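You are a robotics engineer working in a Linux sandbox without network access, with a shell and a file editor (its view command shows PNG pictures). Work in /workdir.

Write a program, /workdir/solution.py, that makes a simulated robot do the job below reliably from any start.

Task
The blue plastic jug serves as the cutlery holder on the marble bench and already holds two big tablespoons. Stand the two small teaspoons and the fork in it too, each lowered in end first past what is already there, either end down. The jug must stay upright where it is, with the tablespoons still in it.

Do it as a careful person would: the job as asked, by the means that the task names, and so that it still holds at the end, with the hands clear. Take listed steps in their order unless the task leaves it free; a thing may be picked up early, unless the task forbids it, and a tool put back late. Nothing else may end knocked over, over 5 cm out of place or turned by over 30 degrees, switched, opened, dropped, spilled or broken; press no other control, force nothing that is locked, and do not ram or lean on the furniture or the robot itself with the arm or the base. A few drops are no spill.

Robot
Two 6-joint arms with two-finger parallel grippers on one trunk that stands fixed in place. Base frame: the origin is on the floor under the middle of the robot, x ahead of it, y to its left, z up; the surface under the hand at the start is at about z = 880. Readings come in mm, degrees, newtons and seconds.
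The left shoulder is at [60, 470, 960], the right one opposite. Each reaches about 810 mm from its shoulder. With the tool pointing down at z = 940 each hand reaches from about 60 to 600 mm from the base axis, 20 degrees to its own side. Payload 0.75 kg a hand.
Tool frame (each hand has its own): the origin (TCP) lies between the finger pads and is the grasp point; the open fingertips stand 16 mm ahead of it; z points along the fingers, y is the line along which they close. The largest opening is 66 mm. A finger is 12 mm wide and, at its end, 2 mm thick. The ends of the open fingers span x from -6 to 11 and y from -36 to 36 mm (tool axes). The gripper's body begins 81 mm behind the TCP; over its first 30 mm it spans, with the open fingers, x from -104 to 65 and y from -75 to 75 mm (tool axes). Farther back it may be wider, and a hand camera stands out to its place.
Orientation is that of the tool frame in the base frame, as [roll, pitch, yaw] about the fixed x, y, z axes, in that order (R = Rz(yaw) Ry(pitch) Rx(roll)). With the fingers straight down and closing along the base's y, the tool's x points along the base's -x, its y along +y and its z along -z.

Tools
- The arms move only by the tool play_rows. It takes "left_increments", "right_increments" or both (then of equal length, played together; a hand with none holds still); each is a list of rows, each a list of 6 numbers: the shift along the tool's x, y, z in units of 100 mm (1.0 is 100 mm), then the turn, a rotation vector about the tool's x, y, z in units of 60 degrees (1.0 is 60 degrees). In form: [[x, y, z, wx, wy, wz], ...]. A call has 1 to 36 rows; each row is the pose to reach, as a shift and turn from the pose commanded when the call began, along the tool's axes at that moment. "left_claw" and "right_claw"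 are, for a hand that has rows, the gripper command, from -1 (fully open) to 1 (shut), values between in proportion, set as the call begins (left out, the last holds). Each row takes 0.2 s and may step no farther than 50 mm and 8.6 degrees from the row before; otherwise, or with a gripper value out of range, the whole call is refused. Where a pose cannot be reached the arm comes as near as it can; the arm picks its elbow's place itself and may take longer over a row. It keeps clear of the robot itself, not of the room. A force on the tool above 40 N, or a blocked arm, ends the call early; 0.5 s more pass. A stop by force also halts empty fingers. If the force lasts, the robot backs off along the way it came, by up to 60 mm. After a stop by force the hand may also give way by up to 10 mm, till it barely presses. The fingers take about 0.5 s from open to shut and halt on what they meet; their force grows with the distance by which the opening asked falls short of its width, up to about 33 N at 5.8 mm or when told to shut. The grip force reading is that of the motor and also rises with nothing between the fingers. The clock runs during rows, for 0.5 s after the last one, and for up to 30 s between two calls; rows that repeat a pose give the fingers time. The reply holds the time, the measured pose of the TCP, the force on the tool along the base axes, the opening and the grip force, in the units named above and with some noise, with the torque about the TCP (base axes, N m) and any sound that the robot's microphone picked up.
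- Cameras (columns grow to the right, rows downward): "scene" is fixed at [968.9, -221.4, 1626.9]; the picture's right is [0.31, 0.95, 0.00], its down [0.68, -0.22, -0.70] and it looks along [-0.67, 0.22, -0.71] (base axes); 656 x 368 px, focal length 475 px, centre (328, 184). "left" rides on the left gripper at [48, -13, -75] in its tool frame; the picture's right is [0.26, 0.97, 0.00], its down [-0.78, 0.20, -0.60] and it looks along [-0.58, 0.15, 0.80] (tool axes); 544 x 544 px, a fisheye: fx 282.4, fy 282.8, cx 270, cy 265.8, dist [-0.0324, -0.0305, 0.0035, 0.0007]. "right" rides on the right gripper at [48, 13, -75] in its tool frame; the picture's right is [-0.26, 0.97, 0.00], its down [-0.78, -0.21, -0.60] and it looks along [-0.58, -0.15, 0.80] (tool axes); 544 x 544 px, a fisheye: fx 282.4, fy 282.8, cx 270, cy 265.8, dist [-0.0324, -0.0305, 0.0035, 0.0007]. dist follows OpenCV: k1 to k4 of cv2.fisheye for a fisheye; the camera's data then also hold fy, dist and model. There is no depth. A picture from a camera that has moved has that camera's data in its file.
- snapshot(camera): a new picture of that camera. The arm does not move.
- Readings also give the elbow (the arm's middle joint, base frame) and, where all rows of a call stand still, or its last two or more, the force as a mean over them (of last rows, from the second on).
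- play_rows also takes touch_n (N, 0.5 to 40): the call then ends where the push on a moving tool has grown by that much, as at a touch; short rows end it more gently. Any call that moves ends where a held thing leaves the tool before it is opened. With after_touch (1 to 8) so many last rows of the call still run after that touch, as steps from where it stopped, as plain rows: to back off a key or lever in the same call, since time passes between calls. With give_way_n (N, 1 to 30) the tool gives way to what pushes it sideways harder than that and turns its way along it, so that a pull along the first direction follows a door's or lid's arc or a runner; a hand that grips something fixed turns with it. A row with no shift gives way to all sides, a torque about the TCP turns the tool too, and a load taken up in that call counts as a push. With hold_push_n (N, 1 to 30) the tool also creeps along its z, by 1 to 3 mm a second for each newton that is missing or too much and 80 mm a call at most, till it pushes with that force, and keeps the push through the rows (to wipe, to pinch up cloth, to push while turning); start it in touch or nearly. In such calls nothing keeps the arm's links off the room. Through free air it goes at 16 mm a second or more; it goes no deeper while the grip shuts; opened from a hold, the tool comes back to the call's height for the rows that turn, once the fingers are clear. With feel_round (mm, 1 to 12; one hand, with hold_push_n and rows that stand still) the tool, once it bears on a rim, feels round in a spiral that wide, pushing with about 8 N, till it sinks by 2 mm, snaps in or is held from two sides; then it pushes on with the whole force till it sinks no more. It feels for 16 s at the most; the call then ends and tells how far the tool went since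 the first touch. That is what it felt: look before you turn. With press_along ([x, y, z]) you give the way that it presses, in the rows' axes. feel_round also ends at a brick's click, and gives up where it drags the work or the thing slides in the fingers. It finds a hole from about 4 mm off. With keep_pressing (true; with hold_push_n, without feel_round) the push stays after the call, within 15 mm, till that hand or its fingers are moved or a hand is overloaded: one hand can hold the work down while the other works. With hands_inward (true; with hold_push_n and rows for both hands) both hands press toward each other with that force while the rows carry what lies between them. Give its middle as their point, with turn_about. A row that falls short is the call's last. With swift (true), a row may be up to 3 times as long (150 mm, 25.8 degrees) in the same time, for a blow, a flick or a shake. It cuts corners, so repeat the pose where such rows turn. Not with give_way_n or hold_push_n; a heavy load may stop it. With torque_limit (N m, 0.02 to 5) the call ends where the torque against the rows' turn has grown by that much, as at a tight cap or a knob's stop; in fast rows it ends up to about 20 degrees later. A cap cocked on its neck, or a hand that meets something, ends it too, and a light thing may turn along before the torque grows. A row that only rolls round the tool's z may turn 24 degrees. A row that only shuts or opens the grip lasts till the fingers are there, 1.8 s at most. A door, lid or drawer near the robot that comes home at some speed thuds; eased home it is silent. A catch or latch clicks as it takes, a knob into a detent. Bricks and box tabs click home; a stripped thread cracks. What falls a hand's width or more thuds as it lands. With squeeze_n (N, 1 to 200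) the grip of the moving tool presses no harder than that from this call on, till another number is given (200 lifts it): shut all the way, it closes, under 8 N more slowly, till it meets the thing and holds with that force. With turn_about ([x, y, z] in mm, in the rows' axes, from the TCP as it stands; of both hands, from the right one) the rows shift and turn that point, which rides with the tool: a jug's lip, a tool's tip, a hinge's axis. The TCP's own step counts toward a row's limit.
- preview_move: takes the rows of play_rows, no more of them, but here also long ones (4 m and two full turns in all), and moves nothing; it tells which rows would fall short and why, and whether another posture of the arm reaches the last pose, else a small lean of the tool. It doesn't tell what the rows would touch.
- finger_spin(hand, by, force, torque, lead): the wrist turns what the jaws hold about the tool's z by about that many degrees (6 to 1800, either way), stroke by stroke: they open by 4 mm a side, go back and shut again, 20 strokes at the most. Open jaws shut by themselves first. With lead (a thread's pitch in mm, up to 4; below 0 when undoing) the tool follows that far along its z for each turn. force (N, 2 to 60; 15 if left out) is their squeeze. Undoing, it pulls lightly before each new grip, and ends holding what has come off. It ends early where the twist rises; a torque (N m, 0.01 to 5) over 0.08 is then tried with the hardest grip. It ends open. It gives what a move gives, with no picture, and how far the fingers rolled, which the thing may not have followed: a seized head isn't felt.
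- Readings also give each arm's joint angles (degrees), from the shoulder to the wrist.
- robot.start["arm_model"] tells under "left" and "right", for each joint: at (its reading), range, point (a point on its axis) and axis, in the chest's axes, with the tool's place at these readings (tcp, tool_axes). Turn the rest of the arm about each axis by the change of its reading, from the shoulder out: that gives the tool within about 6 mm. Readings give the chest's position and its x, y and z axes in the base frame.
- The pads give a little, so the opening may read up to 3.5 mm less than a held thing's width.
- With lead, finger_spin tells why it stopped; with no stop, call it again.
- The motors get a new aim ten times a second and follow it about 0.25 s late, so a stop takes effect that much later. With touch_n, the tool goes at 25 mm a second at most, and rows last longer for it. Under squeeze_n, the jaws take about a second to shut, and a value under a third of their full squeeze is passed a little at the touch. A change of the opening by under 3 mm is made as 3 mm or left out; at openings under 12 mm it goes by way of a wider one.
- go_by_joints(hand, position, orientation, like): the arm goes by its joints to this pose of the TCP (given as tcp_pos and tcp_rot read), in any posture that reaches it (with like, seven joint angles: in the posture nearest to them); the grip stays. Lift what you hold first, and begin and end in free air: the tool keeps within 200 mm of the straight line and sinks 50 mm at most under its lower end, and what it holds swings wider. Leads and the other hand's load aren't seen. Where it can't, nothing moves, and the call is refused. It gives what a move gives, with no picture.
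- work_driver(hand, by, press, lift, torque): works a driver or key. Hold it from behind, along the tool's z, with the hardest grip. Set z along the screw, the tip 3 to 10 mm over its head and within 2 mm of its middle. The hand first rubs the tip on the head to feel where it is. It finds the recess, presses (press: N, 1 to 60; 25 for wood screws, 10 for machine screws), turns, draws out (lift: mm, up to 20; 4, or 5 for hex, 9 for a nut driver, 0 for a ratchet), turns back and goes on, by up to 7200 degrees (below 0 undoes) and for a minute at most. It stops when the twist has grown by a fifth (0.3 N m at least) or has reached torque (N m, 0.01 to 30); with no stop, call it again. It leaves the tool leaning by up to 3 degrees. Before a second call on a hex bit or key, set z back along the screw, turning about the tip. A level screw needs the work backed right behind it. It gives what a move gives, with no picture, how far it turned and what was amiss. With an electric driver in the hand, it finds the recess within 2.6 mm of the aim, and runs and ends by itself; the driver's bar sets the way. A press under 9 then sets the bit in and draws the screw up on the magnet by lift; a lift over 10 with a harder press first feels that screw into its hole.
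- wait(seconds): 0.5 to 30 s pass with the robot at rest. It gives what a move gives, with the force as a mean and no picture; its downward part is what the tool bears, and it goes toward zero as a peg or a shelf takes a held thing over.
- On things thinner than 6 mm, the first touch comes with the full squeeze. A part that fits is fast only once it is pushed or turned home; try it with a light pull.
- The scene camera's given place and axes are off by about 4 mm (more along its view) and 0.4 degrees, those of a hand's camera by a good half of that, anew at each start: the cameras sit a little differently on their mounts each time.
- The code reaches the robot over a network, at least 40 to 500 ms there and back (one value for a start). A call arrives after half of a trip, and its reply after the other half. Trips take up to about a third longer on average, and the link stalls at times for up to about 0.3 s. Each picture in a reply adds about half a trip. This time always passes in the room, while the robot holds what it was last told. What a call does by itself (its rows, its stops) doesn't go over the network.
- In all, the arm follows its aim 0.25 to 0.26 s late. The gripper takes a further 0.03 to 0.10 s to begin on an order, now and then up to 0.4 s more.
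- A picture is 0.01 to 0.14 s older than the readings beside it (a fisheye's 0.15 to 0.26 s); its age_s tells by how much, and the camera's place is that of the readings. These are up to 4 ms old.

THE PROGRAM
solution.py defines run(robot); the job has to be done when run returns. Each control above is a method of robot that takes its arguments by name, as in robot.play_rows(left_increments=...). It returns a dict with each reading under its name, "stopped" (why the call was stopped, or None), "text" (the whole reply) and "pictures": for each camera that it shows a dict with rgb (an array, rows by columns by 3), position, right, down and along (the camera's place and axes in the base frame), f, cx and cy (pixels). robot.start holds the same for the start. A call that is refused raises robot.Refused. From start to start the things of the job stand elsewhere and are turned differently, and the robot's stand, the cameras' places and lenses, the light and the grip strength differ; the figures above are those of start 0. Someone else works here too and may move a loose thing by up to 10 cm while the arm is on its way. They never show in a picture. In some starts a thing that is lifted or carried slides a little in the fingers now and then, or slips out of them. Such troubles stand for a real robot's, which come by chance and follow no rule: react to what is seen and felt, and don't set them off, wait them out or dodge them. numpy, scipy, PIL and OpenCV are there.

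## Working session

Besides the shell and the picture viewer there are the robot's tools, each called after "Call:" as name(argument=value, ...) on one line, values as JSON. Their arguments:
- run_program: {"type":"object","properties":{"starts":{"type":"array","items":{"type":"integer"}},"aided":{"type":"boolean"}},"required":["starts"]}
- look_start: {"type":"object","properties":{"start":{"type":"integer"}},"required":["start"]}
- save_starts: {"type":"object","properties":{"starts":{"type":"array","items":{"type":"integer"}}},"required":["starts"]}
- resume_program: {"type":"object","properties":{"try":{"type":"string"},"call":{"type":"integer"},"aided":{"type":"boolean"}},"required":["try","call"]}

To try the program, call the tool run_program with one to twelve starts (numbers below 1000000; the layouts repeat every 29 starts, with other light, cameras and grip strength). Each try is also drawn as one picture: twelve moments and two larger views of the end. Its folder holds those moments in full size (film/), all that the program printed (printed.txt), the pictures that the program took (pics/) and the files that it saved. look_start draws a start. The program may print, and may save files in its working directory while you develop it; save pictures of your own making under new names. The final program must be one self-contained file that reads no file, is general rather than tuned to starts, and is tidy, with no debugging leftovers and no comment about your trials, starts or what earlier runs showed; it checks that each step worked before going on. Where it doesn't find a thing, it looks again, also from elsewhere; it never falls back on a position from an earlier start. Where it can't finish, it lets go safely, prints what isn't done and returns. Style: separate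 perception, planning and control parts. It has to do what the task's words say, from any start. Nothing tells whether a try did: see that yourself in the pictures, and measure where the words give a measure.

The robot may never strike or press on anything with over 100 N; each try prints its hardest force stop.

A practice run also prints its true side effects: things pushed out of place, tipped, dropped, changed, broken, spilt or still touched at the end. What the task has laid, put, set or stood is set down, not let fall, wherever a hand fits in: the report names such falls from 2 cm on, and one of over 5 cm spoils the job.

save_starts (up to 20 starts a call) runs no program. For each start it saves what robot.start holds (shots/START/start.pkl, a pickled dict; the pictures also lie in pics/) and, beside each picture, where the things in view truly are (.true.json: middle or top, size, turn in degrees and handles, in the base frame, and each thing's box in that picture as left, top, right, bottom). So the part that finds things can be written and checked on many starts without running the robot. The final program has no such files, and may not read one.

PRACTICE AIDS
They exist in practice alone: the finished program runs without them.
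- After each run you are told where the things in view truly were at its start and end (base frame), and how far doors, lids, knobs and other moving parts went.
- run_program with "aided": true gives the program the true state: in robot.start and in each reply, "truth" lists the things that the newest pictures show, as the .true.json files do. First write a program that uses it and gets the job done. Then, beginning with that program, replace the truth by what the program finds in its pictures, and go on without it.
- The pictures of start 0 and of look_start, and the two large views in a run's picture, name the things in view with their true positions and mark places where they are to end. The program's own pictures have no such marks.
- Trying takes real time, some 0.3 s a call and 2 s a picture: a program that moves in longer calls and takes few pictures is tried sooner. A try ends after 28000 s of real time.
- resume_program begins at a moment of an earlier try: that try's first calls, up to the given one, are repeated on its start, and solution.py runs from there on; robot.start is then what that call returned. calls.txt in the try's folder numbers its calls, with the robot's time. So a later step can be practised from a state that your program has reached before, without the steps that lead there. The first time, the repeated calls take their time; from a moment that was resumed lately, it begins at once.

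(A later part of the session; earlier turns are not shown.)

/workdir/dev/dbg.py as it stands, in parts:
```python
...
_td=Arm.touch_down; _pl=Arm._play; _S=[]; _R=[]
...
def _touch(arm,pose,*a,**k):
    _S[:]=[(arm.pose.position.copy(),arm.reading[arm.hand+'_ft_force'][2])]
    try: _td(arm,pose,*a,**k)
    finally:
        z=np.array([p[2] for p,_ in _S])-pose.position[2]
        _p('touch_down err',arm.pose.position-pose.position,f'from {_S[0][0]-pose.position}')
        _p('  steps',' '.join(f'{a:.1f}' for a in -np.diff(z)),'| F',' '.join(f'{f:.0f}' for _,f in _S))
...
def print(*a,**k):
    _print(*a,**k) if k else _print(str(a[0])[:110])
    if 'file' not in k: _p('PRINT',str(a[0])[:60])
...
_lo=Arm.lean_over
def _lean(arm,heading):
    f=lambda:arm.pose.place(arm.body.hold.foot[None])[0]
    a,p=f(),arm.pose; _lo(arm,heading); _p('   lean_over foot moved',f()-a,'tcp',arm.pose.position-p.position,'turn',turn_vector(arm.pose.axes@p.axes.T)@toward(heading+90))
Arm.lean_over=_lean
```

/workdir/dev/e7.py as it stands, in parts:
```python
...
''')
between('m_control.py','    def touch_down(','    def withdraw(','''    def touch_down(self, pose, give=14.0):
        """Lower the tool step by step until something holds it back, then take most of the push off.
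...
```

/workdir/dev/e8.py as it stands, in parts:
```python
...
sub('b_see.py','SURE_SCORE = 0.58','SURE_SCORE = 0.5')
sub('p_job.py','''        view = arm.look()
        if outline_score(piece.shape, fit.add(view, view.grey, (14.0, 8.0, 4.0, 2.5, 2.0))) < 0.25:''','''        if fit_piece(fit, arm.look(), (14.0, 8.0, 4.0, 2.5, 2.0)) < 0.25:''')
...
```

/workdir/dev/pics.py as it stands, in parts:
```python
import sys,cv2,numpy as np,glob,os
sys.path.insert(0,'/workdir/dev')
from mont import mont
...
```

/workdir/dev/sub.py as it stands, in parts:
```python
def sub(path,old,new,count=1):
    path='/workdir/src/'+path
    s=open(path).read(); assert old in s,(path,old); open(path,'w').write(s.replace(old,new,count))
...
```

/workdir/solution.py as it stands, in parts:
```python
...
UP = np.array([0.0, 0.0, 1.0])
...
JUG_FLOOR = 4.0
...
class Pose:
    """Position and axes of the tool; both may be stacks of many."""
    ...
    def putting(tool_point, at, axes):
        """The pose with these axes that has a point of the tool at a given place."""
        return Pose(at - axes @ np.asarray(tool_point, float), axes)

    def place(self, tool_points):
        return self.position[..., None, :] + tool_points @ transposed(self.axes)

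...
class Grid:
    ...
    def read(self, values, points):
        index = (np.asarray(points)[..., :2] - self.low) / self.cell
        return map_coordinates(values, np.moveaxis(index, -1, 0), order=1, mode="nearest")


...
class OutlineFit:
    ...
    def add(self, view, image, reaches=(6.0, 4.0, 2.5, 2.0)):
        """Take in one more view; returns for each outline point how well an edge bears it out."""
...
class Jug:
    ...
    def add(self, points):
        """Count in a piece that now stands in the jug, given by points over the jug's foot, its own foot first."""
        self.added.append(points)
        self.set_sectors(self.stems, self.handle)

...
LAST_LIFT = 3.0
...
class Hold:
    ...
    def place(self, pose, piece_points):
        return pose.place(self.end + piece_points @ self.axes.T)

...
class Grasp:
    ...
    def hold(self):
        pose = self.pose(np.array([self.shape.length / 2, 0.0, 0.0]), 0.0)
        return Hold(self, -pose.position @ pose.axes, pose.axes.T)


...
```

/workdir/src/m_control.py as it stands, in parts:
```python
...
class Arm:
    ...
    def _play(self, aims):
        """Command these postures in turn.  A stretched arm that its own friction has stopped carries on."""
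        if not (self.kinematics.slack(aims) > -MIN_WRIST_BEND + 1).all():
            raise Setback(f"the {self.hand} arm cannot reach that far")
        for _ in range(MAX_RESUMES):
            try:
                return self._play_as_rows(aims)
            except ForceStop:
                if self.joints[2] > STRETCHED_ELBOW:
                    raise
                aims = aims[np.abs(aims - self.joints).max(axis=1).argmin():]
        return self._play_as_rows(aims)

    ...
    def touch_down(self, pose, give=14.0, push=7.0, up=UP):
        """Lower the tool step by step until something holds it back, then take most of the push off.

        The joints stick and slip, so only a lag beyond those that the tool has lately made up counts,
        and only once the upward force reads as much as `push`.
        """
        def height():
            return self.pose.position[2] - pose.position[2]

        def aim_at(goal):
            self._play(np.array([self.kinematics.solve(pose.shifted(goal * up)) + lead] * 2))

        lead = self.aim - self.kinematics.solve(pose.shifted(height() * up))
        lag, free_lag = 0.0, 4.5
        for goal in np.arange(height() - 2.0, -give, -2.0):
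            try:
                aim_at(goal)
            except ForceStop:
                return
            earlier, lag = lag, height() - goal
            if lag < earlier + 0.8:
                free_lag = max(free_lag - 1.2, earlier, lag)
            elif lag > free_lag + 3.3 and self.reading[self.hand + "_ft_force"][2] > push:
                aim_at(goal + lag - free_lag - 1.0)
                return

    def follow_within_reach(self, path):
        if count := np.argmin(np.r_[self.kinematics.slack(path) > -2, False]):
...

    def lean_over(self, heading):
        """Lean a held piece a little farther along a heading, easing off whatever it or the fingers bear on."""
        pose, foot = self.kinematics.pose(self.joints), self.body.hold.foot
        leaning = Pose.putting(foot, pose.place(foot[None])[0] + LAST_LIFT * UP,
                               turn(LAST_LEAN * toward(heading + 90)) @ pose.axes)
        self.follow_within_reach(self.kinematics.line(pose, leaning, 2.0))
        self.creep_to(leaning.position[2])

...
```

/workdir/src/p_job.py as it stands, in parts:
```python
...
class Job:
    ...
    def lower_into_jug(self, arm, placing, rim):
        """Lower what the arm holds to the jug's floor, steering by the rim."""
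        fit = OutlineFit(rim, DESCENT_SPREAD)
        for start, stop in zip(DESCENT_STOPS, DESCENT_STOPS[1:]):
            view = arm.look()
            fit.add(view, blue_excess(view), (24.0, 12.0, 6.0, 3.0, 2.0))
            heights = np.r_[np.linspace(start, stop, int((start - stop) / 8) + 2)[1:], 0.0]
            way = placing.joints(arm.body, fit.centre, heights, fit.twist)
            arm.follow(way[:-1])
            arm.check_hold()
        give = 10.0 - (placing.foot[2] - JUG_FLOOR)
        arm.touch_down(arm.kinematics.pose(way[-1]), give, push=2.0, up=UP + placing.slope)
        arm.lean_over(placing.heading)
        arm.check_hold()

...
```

```bash
cd /workdir; python3 dev/t_lean.py 050; grep -h "lean_over" runs/050_*/trace.txt | cut -c1-100; cat src/b_see.py; awk 'length>120' src/*.py; python3 -m pyflakes solution.py 2>&1 | head
```

```text
050_start44 t r21+6D s50>50 p-2 dt4 z138  -> t(r33 s87 z942)
     t r21+4 s230>230 p0 dt2 z6  -> t(r38 s231 z945) t(r33 s87 z942)
     f r26+0B s170>181 p12 dt-0 z0 c(r39 s183) -> t(r38 s231 z945) t(r33 s87 z942) f(r45 s181 z978)
[  183]    lean_over foot moved [0.4 0.  5.2] tcp [4.6 3.6 5.2] turn 2.8502394099556017
[  272]    lean_over foot moved [-0.2 -0.1  0.9] tcp [-4.1 -4.7  0.8] turn 3.1547401507941064
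[  419]    lean_over foot moved [-0.3  0.2  0.3] tcp [-7.4 -1.2 -1.7] turn 2.8028394208456486


# ----------------------------------------------------------------------------------------------
# Perception
# ----------------------------------------------------------------------------------------------

EDGE_CONTRAST = 4.0
HAND_SPREAD = (40, 40, 7, 20, 3, 3, 3)
SCENE_SPREAD = (40, 40, 4, 20, 0.01, 0.01, 0.01)
DESCENT_SPREAD = (8, 8, 7, 0.01, 2.5, 2.5, 0.7)
RIM_SPREAD = (40, 40, 6, 0.01, 0.7, 0.7, 0.7)
SURE_SCORE = 0.5
LIKELY_SCORE = 0.42
SECTORS = np.arange(0.0, 360.0, 3.0)


class Camera:
    """Where a camera is and how it maps points to pixels.

    A hand's camera is truly turned by some degrees about the TCP (the pivot) from where it is
    read; that unknown turn is called the twist.
    """

    def __init__(self, data, pivot=None):
        self.position = np.array(data["position"], float)
        self.axes = np.array([data["right"], data["down"], data["along"]], float)
        self.focal = np.array([data["f"], data.get("fy", data["f"])])
        self.centre = np.array([data["cx"], data["cy"]])
        self.distortion = data.get("dist")
        self.pivot = self.position if pivot is None else pivot

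    def project(self, points, twist=None):
        points = np.asarray(points, float)
        if twist is not None:
            points = self.pivot + (points - self.pivot) @ turn(twist)
        local = (points - self.position) @ self.axes.T
        if self.distortion is None:
            scale = 1.0 / np.maximum(local[..., 2], 1e-6)
        else:
            radius = np.hypot(local[..., 0], local[..., 1]) + 1e-9
            angle = np.minimum(np.arctan2(radius, local[..., 2]), 1.4)
            scale = angle * np.polyval([*self.distortion[::-1], 1.0], angle ** 2) / radius
        return self.centre + self.focal * local[..., :2] * scale[..., None]


class View(Camera):
    """A picture with its camera; `usable` leaves out the lens's dark border and the fingers."""

    def __init__(self, picture, hand_pose=None, opening=None):
        super().__init__(picture, None if hand_pose is None else hand_pose.position)
        self.rgb = np.ascontiguousarray(picture["rgb"][..., :3], np.float32)
        self.grey = self.rgb.mean(axis=2)
        self.white = np.percentile(self.grey, 99.8)
        self.on_hand = hand_pose is not None
        self.spread = HAND_SPREAD if self.on_hand else SCENE_SPREAD
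        usable = np.zeros(self.grey.shape, np.uint8)
        usable[2:-2, 2:-2] = 1
        if self.on_hand:
            rows, columns = np.indices(usable.shape)
            usable[np.hypot(columns - self.centre[0], rows - self.centre[1]) > 272] = 0
            z = np.array([20.0, 8, -5, -18, -28, -38, -45, -50, -55, -62, -70, -81])
            palm = np.stack([np.c_[np.full(11, -30.0), np.linspace(-75, 75, 11), np.full(11, height)]
                             for height in (-71.0, -90.0)], 1)
            for sections in (palm, *(finger_corners(z, opening, side, 1.2) for side in (-1, 1))):
                pixels = self.project(hand_pose.place(sections)).astype(np.int32)
                for pair in zip(pixels, pixels[1:]):
                    cv2.fillConvexPoly(usable, cv2.convexHull(np.concatenate(pair)), 0)
        self.usable = usable

    @staticmethod
    def sample(image, pixels):
        flat = pixels.reshape(len(pixels), -1, 2).astype(np.float32)
        values = cv2.remap(image, flat[..., 0], flat[..., 1], cv2.INTER_LINEAR)
        return values.reshape(pixels.shape[:-1] + image.shape[2:])

    def shows(self, pixels):
        return self.sample(self.usable, pixels) > 0


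class Grid:
    """Square cells over a level rectangle; rows run along x and columns along y."""

    def __init__(self, low, high, cell, z):
        self.low, self.cell = np.array(low[:2], float), cell
        x, y = np.meshgrid(np.arange(low[0], high[0], cell), np.arange(low[1], high[1], cell),
                           indexing="ij")
        self.points = np.stack([x, y, np.full_like(x, z)], -1)

    def read(self, values, points):
        index = (np.asarray(points)[..., :2] - self.low) / self.cell
        return map_coordinates(values, np.moveaxis(index, -1, 0), order=1, mode="nearest")


@dataclass
class Piece:
    """A piece of cutlery lying level; its heading runs from the handle to the head."""
    shape: Shape
    centre: np.ndarray
    heading: float
    score: float = 0.0

    def at(self, from_handle_end):
        offset = np.asarray(from_handle_end, float)[..., None] - self.shape.length / 2
        return self.centre + offset * toward(self.heading)

    def spine(self):
        return self.at(np.linspace(0, self.shape.length, 13))

    def distance(self, points):
        along = (np.asarray(points) - self.centre) @ toward(self.heading)
        return level_distance(points, self.at(np.clip(along + self.shape.length / 2, 0, self.shape.length)))


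class OutlineFit:
    """Place of a level outline and the camera's twist, from the edges in one or more views.

    The views of one fit are taken with the hand in much the same posture, so they share the twist.
    The state is position (3), heading and twist (3).
    """

    def __init__(self, guess, spread, twist=(0.0, 0.0, 0.0)):
        self.shape = guess.shape
        self.state = np.r_[guess.centre, guess.heading, twist]
        self.prior, self.spread = np.r_[self.state[:4], 0.0, 0.0, 0.0], np.array(spread, float)
        self.matches = []

    centre = property(lambda self: self.state[:3].copy())
    heading = property(lambda self: self.state[3])
    twist = property(lambda self: self.state[4:].copy())
    piece = property(lambda self: Piece(self.shape, self.centre, self.heading))

    @staticmethod
    def pixels(view, state, points):
        return view.project(state[:3] + points @ rot_z(state[3]).T, state[4:])

    def add(self, view, image, reaches=(6.0, 4.0, 2.5, 2.0)):
        """Take in one more view; returns for each outline point how well an edge bears it out."""
        image = cv2.GaussianBlur(image, (0, 0), 0.7)
        self.matches.append(None)
        for reach in reaches:
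            self.matches[-1] = self._match(view, image, reach)[0]
            self.state = least_squares(self._misfit, self.state, x_scale=self.spread, max_nfev=12).x
        return self._match(view, image, 2.0)[1]

    def _match(self, view, image, reach):
        points, normals = self.shape.points, self.shape.normals
        at = self.pixels(view, self.state, points)
        tangent = self.pixels(view, self.state, points + 0.1 * np.cross(UP, normals)) - at
        tangent /= np.linalg.norm(tangent, axis=1, keepdims=True)
        across = tangent[:, ::-1] * [-1, 1]
        steps = np.arange(-reach - 0.5, reach + 0.75, 0.25)
        probe = at[:, None] + steps[:, None] * across[:, None]
        profile, shown = view.sample(image, probe), view.shows(probe)
        slope = np.maximum(profile[:, :-4] - profile[:, 4:], 0) * (shown[:, :-4] & shown[:, 4:])
        steps = steps[2:-2]
        best = np.argmax(slope * np.exp(-0.5 * (steps / reach) ** 2), axis=1)
        contrast = slope[np.arange(len(best)), best]
        edge = at + steps[best, None] * across
        askew = np.diff(view.sample(image, edge[:, None] + [[-0.5], [0.5]] * tangent[:, None]))[:, 0]
        strength = contrast ** 2 / (contrast ** 2 + 4 * askew ** 2 + EDGE_CONTRAST ** 2)
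        seen = shown.mean(axis=1) > 0.4
        support = np.where(shown.all(axis=1), strength * np.exp(-0.5 * (steps[best] / 1.0) ** 2), np.nan)
        return (view, points[seen], edge[seen], across[seen], strength[seen]), support

    def _misfit(self, state):
        misfit = [(state - self.prior) / self.spread]
        for view, points, edge, across, strength in self.matches:
            gap = np.sum((self.pixels(view, state, points) - edge) * across, axis=1)
            misfit.append(0.7 * np.sqrt(strength) * gap / (1 + gap ** 2) ** 0.25)
        return np.concatenate(misfit)


def edge_field(view, image, grid, twist=None):
    """Edges of an image laid on the grid, as the two parts of a gradient that is cut to unit length."""
    pixels = view.project(grid.points, twist)
    top = cv2.GaussianBlur(view.sample(image, pixels), (0, 0), 0.6)
    valid = cv2.erode(view.shows(pixels).astype(np.uint8), np.ones((3, 3), np.uint8))
    dx, dy = np.gradient(top)
    weight = valid / np.sqrt(dx ** 2 + dy ** 2 + (1.5 * EDGE_CONTRAST) ** 2)
    return [cv2.GaussianBlur(part * weight, (0, 0), 0.5) for part in (dx, dy)]


def outline_kernels(shape, heading, cell):
    points = shape.points @ rot_z(heading).T / cell
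    inward = -shape.normals @ rot_z(heading).T
    half = np.ceil(np.abs(points[:, :2]).max(axis=0)).astype(int) + 1
    corner = np.floor(points[:, :2]).astype(int)
    kernels = np.zeros((2, *(2 * half + 1)), np.float32)
    for step in product((0, 1), repeat=2):
        share = np.prod(1 - np.abs(points[:, :2] - corner - step), axis=1) / len(points)
        for kernel, value in zip(kernels, inward.T):
            np.add.at(kernel, tuple((corner + half + step).T), share * value)
    return kernels


def outline_guesses(edges, grid, shape, headings, count):
    """The places on the grid where the shape's outline best matches the edges."""
    best = np.full(grid.points.shape[:2], -1.0, np.float32)
    best_heading = np.zeros_like(best)
    for heading in headings:
        score = sum(cv2.filter2D(channel, -1, kernel, borderType=cv2.BORDER_CONSTANT)
                    for channel, kernel in zip(edges, outline_kernels(shape, heading, grid.cell)))
        best_heading[score > best] = heading
        best = np.maximum(best, score)
    peaks = np.argwhere((best == cv2.dilate(best, np.ones((13, 13), np.uint8))) & (best > 0.1))
    peaks = sorted(map(tuple, peaks), key=lambda peak: -best[peak])[:count]
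    return [Piece(shape, grid.points[p].copy(), float(best_heading[p]), float(best[p])) for p in peaks]


def fit_piece(fit, view, *reaches):
    """Take a view into a piece's fit and tell how well it is borne out.

    The piece must be bright and on marble, and all of its parts must show.  Points that are hidden,
    or lost in a glare that is wider than a handle, count for a little.
    """
    shape, support = fit.shape, fit.add(view, view.grey, *reaches)
    shown = np.isfinite(support)
    if shown.sum() < 10:
        return 0.0
    points = shape.points + np.multiply.outer([-1.5, 2.5, 2.5], shape.normals)
    points[2, :, 1] += 6.0 * np.sign(shape.points[:, 1])
    inside, outside, beside = view.sample(view.grey, fit.pixels(view, fit.state, points)) / view.white
    support = np.where(shown, np.maximum(support, 0.4 * (np.minimum(outside, beside) > 0.93)), 0.3)
    by_part = [support[shape.parts == part].mean() for part in np.unique(shape.parts)]
    brightness = np.percentile(inside[shown], 30) / 0.8, np.percentile(outside[shown], 30) / 0.42
    return (0.6 * support.mean() + 0.4 * min(by_part)) * np.prod(np.minimum(brightness, 1.0))


def find_pieces(view, low, high, plausible):
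    """What may be cutlery lying on the bench at plausible places within a rectangle, the surest first."""
    grid = Grid(low, high, 1.6, BENCH_Z + PIECE_Z)
    edges = edge_field(view, view.grey, grid)
    found = []
    for shape in (TEASPOON, FORK):
        for guess in list(filter(plausible, outline_guesses(edges, grid, shape, np.arange(0, 360, 3.0), 120)))[:16]:
            found.append(replace(guess, score=fit_piece(OutlineFit(guess, view.spread), view)))
    kept = []
    for piece in sorted(found, key=lambda p: -p.score):
        if all(np.median(other.distance(piece.spine())) > 8 for other in kept):
            kept.append(piece)
    return kept


def track_piece(view, piece, pitch_axis, earlier=None):
    """Score and fit of a piece near its expected place in a slanting view, where the twist tells most.

    An earlier fit of the same piece, from much the same posture, is carried on.
    """
    reach = np.abs(piece.spine() - piece.centre).max(axis=0) + 70
    grid = Grid(piece.centre - reach, piece.centre + reach, 1.6, BENCH_Z + PIECE_Z)
    fits = [(0.0, None)]
    for twist in np.outer([0.0, -3.0, 3.0, -6.0, 6.0], pitch_axis):
        edges = edge_field(view, view.grey, grid, twist)
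        for guess in outline_guesses(edges, grid, piece.shape, piece.heading + np.arange(-18, 19, 2.0), 2):
            fit = OutlineFit(guess, HAND_SPREAD, twist)
            if earlier is not None:
                fit.matches = list(earlier.matches)
            fits.append((fit_piece(fit, view, (8.0, 5.0, 2.5, 2.0)), fit))
    if earlier is not None:
        fits.append((fit_piece(earlier, view, (14.0, 8.0, 4.0, 2.5, 2.0)), earlier))
    return max(fits, key=lambda scored: scored[0])
python3.13: No module named pyflakes
```

```bash
cd /workdir; python3 - <<'E'
import sys; sys.path.insert(0,'/workdir/dev')
from sub import sub
sub('m_control.py','''    def lean_over(self, heading):
        """Lean a held piece a little farther along a heading, easing off whatever it or the fingers bear on."""
        pose, foot = self.kinematics.pose(self.joints), self.body.hold.foot
        leaning = Pose.putting(foot, pose.place(foot[None])[0] + LAST_LIFT * UP,
''','''    def lean_over(self, heading, lift):
        """Lean a held piece a little farther along a heading; the lift eases it off what it bears on."""
        pose, foot = self.kinematics.pose(self.joints), self.body.hold.foot
        leaning = Pose.putting(foot, pose.place(foot[None])[0] + lift * UP,
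''')
sub('m_control.py','''        and only once the upward force reads as much as `push`.
''','''        and only once the upward force reads as much as `push`.  Tells whether a touch was felt.
''')
sub('m_control.py','''            except ForceStop:
                return
            earlier''','''            except ForceStop:
                return True
            earlier''')
sub('m_control.py','''                aim_at(goal + lag - free_lag - 1.0)
                return
''','''                aim_at(goal + lag - free_lag - 1.0)
                return True
        return False
''')
sub('p_job.py','''        give = 10.0 - (placing.foot[2] - JUG_FLOOR)
        arm.touch_down(arm.kinematics.pose(way[-1]), give, push=2.0, up=UP + placing.slope)
        arm.lean_over(placing.heading)
''','''        short = placing.foot[2] - JUG_FLOOR
        touched = arm.touch_down(arm.kinematics.pose(way[-1]), 10.0 - short, push=2.0, up=UP + placing.slope)
        arm.lean_over(placing.heading, 0.0 if short and not touched else LAST_LIFT)
''')
E
python3 - <<'E'
p='/workdir/dev/dbg.py'; s=open(p).read()
s=s.replace("try: _td(arm,pose,*a,**k)","try: return _td(arm,pose,*a,**k)").replace("def _lean(arm,heading):","def _lean(arm,heading,lift):").replace("_lo(arm,heading);","_lo(arm,heading,lift);").replace("'   lean_over foot moved',","'   lean_over',lift,'foot moved',")
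open(p,'w').write(s)
E
dev/build.sh; awk 'length>120' solution.py; python3 - <<'E'
import ast,re
src=open('/workdir/solution.py').read(); t=ast.parse(src)
names=set()
for n in ast.walk(t):
    if isinstance(n,(ast.FunctionDef,ast.ClassDef)): names.add(n.name)
    if isinstance(n,ast.Name) and isinstance(n.ctx,ast.Store): names.add(n.id)
    if isinstance(n,ast.Attribute) and isinstance(n.ctx,ast.Store): names.add(n.attr)
    if isinstance(n,ast.alias): names.add(n.asname or n.name)
    if isinstance(n,ast.arg): names.add(n.arg)
print([n for n in sorted(names) if len(re.findall(r'\b'+n+r'\b',src))<2])
E
grep -n -i "truth\|start [0-9]\|trial\|debug\|open(" solution.py; cp -r src /tmp/src_051
```

```text
1833 solution.py
[]
```

Call:
run_program(starts=[200], aided=false)

```text
start 200: the program ran to its end; ended at 510 s after 273 calls; force stops 0; side effects: none; picture: runs/051_start200/film.png
truly, at the start (base frame, mm): teaspoon middle [327.0, 375.0, 883.0], turned -178.0 degrees; teaspoon middle [494.0, 275.0, 883.0], turned 173.0 degrees; fork middle [453.0, -139.0, 884.0], turned 62.0 degrees; pomegranate half middle [623.0, -465.0, 916.0], turned 90.0 degrees; lemon half middle [623.0, -370.0, 911.0], turned 90.0 degrees; measuring jug middle [372.0, 178.0, 945.0], turned -69.0 degrees; tablespoon middle [384.0, 180.0, 964.0], turned -147.0 degrees; tablespoon middle [381.0, 164.0, 971.0], turned -78.0 degrees; orange half middle [623.0, -275.0, 915.0], turned 90.0 degrees; fruit board middle [670.0, -370.0, 888.0], turned -90.0 degrees; pomegranate half middle [717.0, -465.0, 916.0], turned 90.0 degrees; lemon half middle [717.0, -370.0, 911.0], turned 90.0 degrees; drinking glass middle [740.0, -584.0, 933.0], turned 90.0 degrees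; soup bowl middle [670.0, -720.0, 911.0], turned 90.0 degrees; orange half middle [717.0, -275.0, 915.0], turned 90.0 degrees
truly, at the end (base frame, mm): teaspoon middle [334.0, 178.0, 945.0], turned -59.0 degrees; jug top [363.0, 201.0, 884.0], turned -69.0 degrees; teaspoon middle [388.0, 227.0, 945.0], turned 130.0 degrees; fork middle [339.0, 240.0, 979.0], turned 40.0 degrees; measuring jug middle [372.0, 178.0, 945.0], turned -69.0 degrees; tablespoon middle [380.0, 181.0, 964.0], turned -177.0 degrees; tablespoon middle [381.0, 164.0, 971.0], turned -78.0 degrees; pomegranate half middle [623.0, -465.0, 916.0], turned 90.0 degrees; lemon half middle [623.0, -370.0, 911.0], turned 90.0 degrees
A teaspoon stands in the jug.
A teaspoon stands in the jug.
A fork stands in the jug.
All three are in the jug.
```

```bash
cd /workdir; cat src/[a-y]_*.py | cmp - solution.py && echo "solution.py is the clean build"; md5sum solution.py; ls runs | tail -3
```

```text
solution.py is the clean build
0777ce3ba7329154a8b75bd74e2eec5c  solution.py
049_start52
050_start44
051_start200
```

Call:
run_program(starts=[201,202,203,204,205,206,207,208,209], aided=false)

```text
start 201: the program ran to its end; ended at 539 s after 305 calls; force stops 0; side effects: none; picture: runs/052_start201/film.png
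truly, at the start (base frame, mm): teaspoon middle [331.0, 198.0, 883.0], turned 54.0 degrees; teaspoon middle [553.0, 245.0, 883.0], turned 40.0 degrees; fork middle [494.0, -155.0, 884.0], turned 45.0 degrees; measuring jug middle [382.0, 18.0, 945.0], turned 6.0 degrees; tablespoon middle [384.0, 30.0, 964.0], turned -72.0 degrees; tablespoon middle [398.0, 23.0, 971.0], turned -3.0 degrees; coffee cup middle [640.0, 141.0, 906.0], turned 90.0 degrees; arak glass middle [640.0, 41.0, 921.0], turned 90.0 degrees; tea glass middle [640.0, -39.0, 924.0], turned 90.0 degrees; dough ball middle [670.0, 325.0, 909.0], turned 90.0 degrees; clay dish middle [660.0, -177.0, 899.0], turned 90.0 degrees
truly, at the end (base frame, mm): teaspoon middle [361.0, -19.0, 945.0], turned 9.0 degrees; jug top [358.0, 15.0, 884.0], turned 6.0 degrees; teaspoon middle [327.0, -6.0, 945.0], turned -52.0 degrees; fork middle [337.0, 53.0, 978.0], turned -157.0 degrees; pomegranate half middle [623.0, -515.0, 916.0], turned 90.0 degrees; lemon half middle [623.0, -420.0, 911.0], turned 90.0 degrees; orange half middle [623.0, -325.0, 915.0], turned 90.0 degrees
truly, parts that move: dough press ram slides from 0 (shut) to 86 (open) mm: -0 at the start, -0 to -0 on the way, -0 at the end; left bowl cupboard door turns from 0 (shut) to 100 (open) degrees: 0 at the start, 0 to 0 on the way, 0 at the end
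A teaspoon stands in the jug.
A teaspoon stands in the jug.
A fork stands in the jug.
All three are in the jug.

start 202: the program ran to its end; ended at 374 s after 213 calls; force stops 0; side effects: none; picture: runs/052_start202/film.png
truly, at the start (base frame, mm): teaspoon middle [288.0, 285.0, 883.0], turned 162.0 degrees; teaspoon middle [391.0, 281.0, 883.0], turned 16.0 degrees; fork middle [312.0, -184.0, 884.0], turned -64.0 degrees; pomegranate half middle [573.0, -515.0, 916.0], turned 90.0 degrees; lemon half middle [573.0, -420.0, 911.0], turned 90.0 degrees; orange half middle [573.0, -325.0, 915.0], turned 90.0 degrees; fruit board middle [620.0, -420.0, 888.0], turned -90.0 degrees; pomegranate half middle [667.0, -515.0, 916.0], turned 90.0 degrees; lemon half middle [667.0, -420.0, 911.0], turned 90.0 degrees; orange half middle [667.0, -325.0, 915.0], turned 90.0 degrees; drinking glass middle [690.0, -634.0, 933.0], turned 90.0 degrees; measuring jug middle [374.0, 45.0, 945.0], turned -86.0 degrees; tablespoon middle [386.0, 44.0, 964.0], turned -164.0 degrees; tablespoon middle [378.0, 29.0, 971.0], turned -95.0 degrees; soup bowl middle [620.0, -770.0, 911.0], turned 90.0 degrees; clay dish middle [573.0, -138.0, 899.0], turned 90.0 degrees
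truly, at the end (base frame, mm): teaspoon middle [340.0, 51.0, 945.0], turned -60.0 degrees; jug top [372.0, 70.0, 884.0], turned -86.0 degrees; teaspoon middle [409.0, 83.0, 946.0], turned 108.0 degrees; fork middle [370.0, 116.0, 979.0], turned 171.0 degrees; pomegranate half middle [573.0, -515.0, 916.0], turned 90.0 degrees; lemon half middle [573.0, -420.0, 911.0], turned 90.0 degrees; orange half middle [573.0, -325.0, 915.0], turned 90.0 degrees; garlic clove middle [551.0, 647.0, 886.0], turned 154.0 degrees; dough ball middle [620.0, 475.0, 909.0], turned 90.0 degrees; dough ball middle [620.0, 400.0, 909.0], turned 90.0 degrees; dough cloth middle [369.0, 792.0, 883.0], its own corners [[278.0, 871.0, 881.0], [278.0, 864.0, 883.0], [283.0, 864.0, 884.0], [289.0, 868.0, 886.0]], 27% lying open; fruit board middle [620.0, -420.0, 888.0], turned -90.0 degrees; dough board middle [620.0, 400.0, 886.0], turned -90.0 degrees; garlic clove middle [552.0, 698.0, 886.0], turned 122.0 degrees; dough ball middle [620.0, 325.0, 909.0], turned 90.0 degrees
A teaspoon stands in the jug.
A teaspoon stands in the jug.
A fork stands in the jug.
All three are in the jug.

start 203: the program ran to its end; ended at 488 s after 242 calls; force stops 0; side effects: none; picture: runs/052_start203/film.png
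truly, at the start (base frame, mm): teaspoon middle [385.0, 223.0, 883.0], turned -17.0 degrees; jug top [529.0, 99.0, 884.0], turned -88.0 degrees; teaspoon middle [501.0, 239.0, 883.0], turned -164.0 degrees; fork middle [479.0, -293.0, 884.0], turned -13.0 degrees; measuring jug middle [530.0, 74.0, 945.0], turned -88.0 degrees; tablespoon middle [542.0, 72.0, 964.0], turned -167.0 degrees; tablespoon middle [533.0, 58.0, 971.0], turned -98.0 degrees; dough ball middle [670.0, 325.0, 909.0], turned 90.0 degrees; coffee cup middle [680.0, 180.0, 906.0], turned 90.0 degrees; dough ball middle [670.0, 400.0, 909.0], turned 90.0 degrees; arak glass middle [680.0, 80.0, 921.0], turned 90.0 degrees; dough board middle [670.0, 400.0, 886.0], turned -90.0 degrees; tea glass middle [680.0, 0.0, 924.0], turned 90.0 degrees; dough ball middle [670.0, 475.0, 909.0], turned 90.0 degrees
truly, at the end (base frame, mm): teaspoon middle [564.0, 93.0, 945.0], turned 72.0 degrees; jug top [529.0, 99.0, 884.0], turned -88.0 degrees; teaspoon middle [528.0, 96.0, 927.0], turned 137.0 degrees; fork middle [537.0, 88.0, 962.0], turned 41.0 degrees; pomegranate half middle [623.0, -515.0, 916.0], turned 90.0 degrees; lemon half middle [623.0, -420.0, 911.0], turned 90.0 degrees; dough cloth middle [419.0, 792.0, 883.0], its own corners [[328.0, 871.0, 881.0], [328.0, 864.0, 883.0], [333.0, 864.0, 884.0], [339.0, 868.0, 886.0]], 27% lying open
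truly, parts that move: dough press ram slides from 0 (shut) to 86 (open) mm: -0 at the start, -0 to -0 on the way, -0 at the end
A teaspoon stands in the jug.
A teaspoon stands in the jug.
A fork stands in the jug.
All three are in the jug.

start 204: the program ran to its end; ended at 389 s after 235 calls; force stops 0; side effects: none; picture: runs/052_start204/film.png
truly, at the start (base frame, mm): teaspoon middle [385.0, 326.0, 883.0], turned -170.0 degrees; teaspoon middle [495.0, 314.0, 883.0], turned -18.0 degrees; fork middle [448.0, -110.0, 884.0], turned -108.0 degrees; tablespoon middle [474.0, 43.0, 971.0], turned -146.0 degrees; measuring jug middle [484.0, 56.0, 945.0], turned -137.0 degrees; tablespoon middle [490.0, 46.0, 964.0], turned 145.0 degrees; tea glass middle [631.0, 0.0, 924.0], turned 90.0 degrees; arak glass middle [631.0, 80.0, 921.0], turned 90.0 degrees; coffee cup middle [631.0, 180.0, 906.0], turned 90.0 degrees; clay dish middle [651.0, -138.0, 899.0], turned 90.0 degrees
truly, at the end (base frame, mm): teaspoon middle [533.0, 53.0, 945.0], turned 57.0 degrees; jug top [502.0, 73.0, 884.0], turned -137.0 degrees; teaspoon middle [531.0, 92.0, 945.0], turned 90.0 degrees; fork middle [494.0, 119.0, 979.0], turned 8.0 degrees
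truly, parts that move: left bowl cupboard door turns from 0 (shut) to 100 (open) degrees: 0 at the start, 0 to 0 on the way, 0 at the end
A teaspoon stands in the jug.
A teaspoon stands in the jug.
A fork stands in the jug.
All three are in the jug.

start 205: the program ran to its end; ended at 429 s after 254 calls; force stops 0; side effects: none; picture: runs/052_start205/film.png
truly, at the start (base frame, mm): teaspoon middle [336.0, 291.0, 883.0], turned -121.0 degrees; teaspoon middle [520.0, 314.0, 883.0], turned -155.0 degrees; fork middle [352.0, -281.0, 884.0], turned 141.0 degrees; tablespoon middle [445.0, 95.0, 964.0], turned 22.0 degrees; measuring jug middle [458.0, 94.0, 945.0], turned 100.0 degrees; tablespoon middle [452.0, 110.0, 971.0], turned 91.0 degrees; tea glass middle [577.0, 0.0, 924.0], turned 90.0 degrees; arak glass middle [577.0, 80.0, 921.0], turned 90.0 degrees; clay dish middle [597.0, -138.0, 899.0], turned 90.0 degrees; coffee cup middle [577.0, 180.0, 906.0], turned 90.0 degrees
truly, at the end (base frame, mm): teaspoon middle [456.0, 33.0, 945.0], turned -9.0 degrees; jug top [462.0, 70.0, 884.0], turned 100.0 degrees; teaspoon middle [495.0, 61.0, 945.0], turned 71.0 degrees; fork middle [415.0, 50.0, 1007.0], turned 127.0 degrees; pomegranate half middle [623.0, -515.0, 916.0], turned 90.0 degrees; lemon half middle [623.0, -420.0, 911.0], turned 90.0 degrees; dough cloth middle [419.0, 792.0, 883.0], its own corners [[328.0, 871.0, 881.0], [328.0, 864.0, 883.0], [333.0, 864.0, 884.0], [339.0, 868.0, 886.0]], 27% lying open; orange half middle [623.0, -325.0, 915.0], turned 90.0 degrees; garlic clove middle [601.0, 647.0, 886.0], turned 154.0 degrees
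truly, parts that move: left bowl cupboard door turns from 0 (shut) to 100 (open) degrees: 0 at the start, 0 to 0 on the way, 0 at the end; dough press ram slides from 0 (shut) to 86 (open) mm: -0 at the start, -0 to -0 on the way, -0 at the end
A teaspoon stands in the jug.
A teaspoon stands in the jug.
A fork stands in the jug.
All three are in the jug.

start 206: the program ran to its end; ended at 349 s after 227 calls; force stops 0; side effects: none; picture: runs/052_start206/film.png
truly, at the start (base frame, mm): teaspoon middle [341.0, 261.0, 883.0], turned -71.0 degrees; jug top [359.0, 115.0, 884.0], turned 4.0 degrees; teaspoon middle [406.0, 397.0, 883.0], turned -168.0 degrees; fork middle [382.0, -109.0, 884.0], turned -107.0 degrees; coffee cup middle [554.0, 230.0, 906.0], turned 90.0 degrees; tablespoon middle [385.0, 129.0, 964.0], turned -74.0 degrees; tablespoon middle [400.0, 121.0, 971.0], turned -5.0 degrees; pomegranate half middle [623.0, -465.0, 916.0], turned 90.0 degrees; measuring jug middle [384.0, 117.0, 945.0], turned 4.0 degrees; lemon half middle [623.0, -370.0, 911.0], turned 90.0 degrees; arak glass middle [554.0, 130.0, 921.0], turned 90.0 degrees; dough ball middle [670.0, 375.0, 909.0], turned 90.0 degrees; orange half middle [623.0, -275.0, 915.0], turned 90.0 degrees; fruit board middle [670.0, -370.0, 888.0], turned -90.0 degrees; dough ball middle [670.0, 450.0, 909.0], turned 90.0 degrees; pomegranate half middle [717.0, -465.0, 916.0], turned 90.0 degrees
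truly, at the end (base frame, mm): teaspoon middle [331.0, 92.0, 945.0], turned -45.0 degrees; jug top [359.0, 115.0, 884.0], turned 4.0 degrees; teaspoon middle [371.0, 81.0, 945.0], turned 15.0 degrees; fork middle [327.0, 146.0, 978.0], turned 53.0 degrees; pomegranate half middle [623.0, -465.0, 916.0], turned 90.0 degrees; tablespoon middle [386.0, 125.0, 964.0], turned -82.0 degrees; measuring jug middle [384.0, 117.0, 945.0], turned 4.0 degrees; tablespoon middle [400.0, 121.0, 971.0], turned -5.0 degrees; lemon half middle [623.0, -370.0, 911.0], turned 90.0 degrees; coffee cup middle [554.0, 230.0, 906.0], turned 90.0 degrees
A teaspoon stands in the jug.
A teaspoon stands in the jug.
A fork stands in the jug.
All three are in the jug.

start 207: the program ran to its end; ended at 387 s after 235 calls; force stops 0; side effects: none; picture: runs/052_start207/film.png
truly, at the start (base frame, mm): teaspoon middle [272.0, 302.0, 883.0], turned -19.0 degrees; teaspoon middle [469.0, 250.0, 883.0], turned 13.0 degrees; fork middle [342.0, -265.0, 884.0], turned -113.0 degrees; tablespoon middle [355.0, 6.0, 971.0], turned -121.0 degrees; measuring jug middle [358.0, 22.0, 945.0], turned -112.0 degrees; tablespoon middle [368.0, 15.0, 964.0], turned 170.0 degrees; tea glass middle [510.0, -50.0, 924.0], turned 90.0 degrees; arak glass middle [510.0, 30.0, 921.0], turned 90.0 degrees; coffee cup middle [510.0, 130.0, 906.0], turned 90.0 degrees; clay dish middle [530.0, -188.0, 899.0], turned 90.0 degrees; dough ball middle [620.0, 275.0, 909.0], turned 90.0 degrees; walnut middle [670.0, -118.0, 900.0], turned 90.0 degrees; dough ball middle [620.0, 350.0, 909.0], turned 90.0 degrees; walnut middle [670.0, -170.0, 900.0], turned 110.0 degrees; walnut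 tray middle [670.0, -170.0, 888.0], turned -90.0 degrees; dough board middle [620.0, 350.0, 886.0], turned -90.0 degrees
truly, at the end (base frame, mm): teaspoon middle [403.0, 52.0, 945.0], turned 91.0 degrees; jug top [367.0, 45.0, 884.0], turned -112.0 degrees; teaspoon middle [375.0, 79.0, 945.0], turned 137.0 degrees; fork middle [322.0, 48.0, 978.0], turned 100.0 degrees; lemon half middle [573.0, -470.0, 911.0], turned 90.0 degrees; pomegranate half middle [573.0, -565.0, 916.0], turned 90.0 degrees; orange half middle [573.0, -375.0, 915.0], turned 90.0 degrees; dough ball middle [620.0, 425.0, 909.0], turned 90.0 degrees; dough ball middle [620.0, 350.0, 909.0], turned 90.0 degrees; fruit board middle [620.0, -470.0, 888.0], turned -90.0 degrees; wooden pestle middle [623.0, 606.0, 899.0], turned -166.0 degrees; dough board middle [620.0, 350.0, 886.0], turned -90.0 degrees
A teaspoon stands in the jug.
A teaspoon stands in the jug.
A fork stands in the jug.
All three are in the jug.

start 208: the program ran to its end; ended at 353 s after 206 calls; force stops 0; side effects: none; picture: runs/052_start208/film.png
truly, at the start (base frame, mm): teaspoon middle [337.0, 351.0, 883.0], turned -167.0 degrees; jug top [302.0, 122.0, 884.0], turned -35.0 degrees; teaspoon middle [464.0, 421.0, 883.0], turned -75.0 degrees; fork middle [402.0, -221.0, 884.0], turned -177.0 degrees; pomegranate half middle [573.0, -515.0, 916.0], turned 90.0 degrees; lemon half middle [573.0, -420.0, 911.0], turned 90.0 degrees; measuring jug middle [322.0, 108.0, 945.0], turned -35.0 degrees; tablespoon middle [331.0, 116.0, 964.0], turned -114.0 degrees; orange half middle [573.0, -325.0, 915.0], turned 90.0 degrees; tablespoon middle [337.0, 101.0, 971.0], turned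 -45.0 degrees; fruit board middle [620.0, -420.0, 888.0], turned -90.0 degrees; pomegranate half middle [667.0, -515.0, 916.0], turned 90.0 degrees; lemon half middle [667.0, -420.0, 911.0], turned 90.0 degrees; orange half middle [667.0, -325.0, 915.0], turned 90.0 degrees; drinking glass middle [690.0, -634.0, 933.0], turned 90.0 degrees; top table linen drawer middle [583.0, -636.0, 754.0], slid to 0.0 (shut 0.0, open 580.0)
truly, at the end (base frame, mm): teaspoon middle [288.0, 87.0, 946.0], turned -21.0 degrees; jug top [302.0, 123.0, 884.0], turned -36.0 degrees; teaspoon middle [284.0, 156.0, 945.0], turned -132.0 degrees; fork middle [264.0, 113.0, 975.0], turned 112.0 degrees; pomegranate half middle [573.0, -515.0, 916.0], turned 90.0 degrees; lemon half middle [573.0, -420.0, 911.0], turned 90.0 degrees; orange half middle [573.0, -325.0, 915.0], turned 90.0 degrees; tablespoon middle [331.0, 117.0, 964.0], turned -97.0 degrees; dough ball middle [620.0, 475.0, 909.0], turned 90.0 degrees; garlic clove middle [551.0, 647.0, 886.0], turned 154.0 degrees; measuring jug middle [322.0, 109.0, 945.0], turned -36.0 degrees; dough ball middle [620.0, 400.0, 909.0], turned 90.0 degrees; tablespoon middle [337.0, 101.0, 971.0], turned -55.0 degrees; dough cloth middle [369.0, 792.0, 883.0], its own corners [[278.0, 871.0, 881.0], [278.0, 864.0, 883.0], [283.0, 864.0, 884.0], [289.0, 868.0, 886.0]], 27% lying open; dough board middle [620.0, 400.0, 886.0], turned -90.0 degrees; fruit board middle [620.0, -420.0, 888.0], turned -90.0 degrees
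truly, parts that move: top table linen drawer slides from 0 (shut) to 580 (open) mm: 0 at the start, 0 to 0 on the way, 0 at the end; dough press ram slides from 0 (shut) to 86 (open) mm: -0 at the start, -0 to -0 on the way, -0 at the end; left bowl cupboard door turns from 0 (shut) to 100 (open) degrees: 0 at the start, 0 to 0 on the way, 0 at the end
A teaspoon stands in the jug.
A teaspoon stands in the jug.
A fork stands in the jug.
All three are in the jug.

start 209: the program ran to its end; ended at 495 s after 334 calls; force stops 0; side effects: jug was pushed out of place; picture: runs/052_start209/film.png
truly, at the start (base frame, mm): teaspoon middle [337.0, 367.0, 883.0], turned -37.0 degrees; teaspoon middle [482.0, 356.0, 883.0], turned -26.0 degrees; fork middle [332.0, -235.0, 884.0], turned -7.0 degrees; measuring jug middle [425.0, 86.0, 945.0], turned 1.0 degrees; tablespoon middle [427.0, 99.0, 964.0], turned -77.0 degrees; tablespoon middle [441.0, 90.0, 971.0], turned -8.0 degrees; tea glass middle [591.0, 0.0, 924.0], turned 90.0 degrees; arak glass middle [591.0, 80.0, 921.0], turned 90.0 degrees; clay dish middle [611.0, -138.0, 899.0], turned 90.0 degrees; coffee cup middle [591.0, 180.0, 906.0], turned 90.0 degrees
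truly, at the end (base frame, mm): teaspoon middle [415.0, 28.0, 939.0], turned 71.0 degrees; jug top [425.0, 47.0, 884.0], turned 43.0 degrees; teaspoon middle [399.0, 36.0, 942.0], turned 9.0 degrees; fork middle [357.0, 45.0, 974.0], turned 88.0 degrees; pomegranate half middle [623.0, -515.0, 916.0], turned 90.0 degrees; lemon half middle [623.0, -420.0, 911.0], turned 90.0 degrees; dough cloth middle [419.0, 792.0, 883.0], its own corners [[328.0, 871.0, 881.0], [328.0, 864.0, 883.0], [333.0, 864.0, 884.0], [339.0, 868.0, 886.0]], 27% lying open
truly, parts that move: left bowl cupboard door turns from 0 (shut) to 100 (open) degrees: 0 at the start, 0 to 0 on the way, 0 at the end
A teaspoon stands in the jug.
Setback: the teaspoon was lost from view.
Setback: the teaspoon was lost from view.
A teaspoon stands in the jug.
A fork stands in the jug.
All three are in the jug.
```

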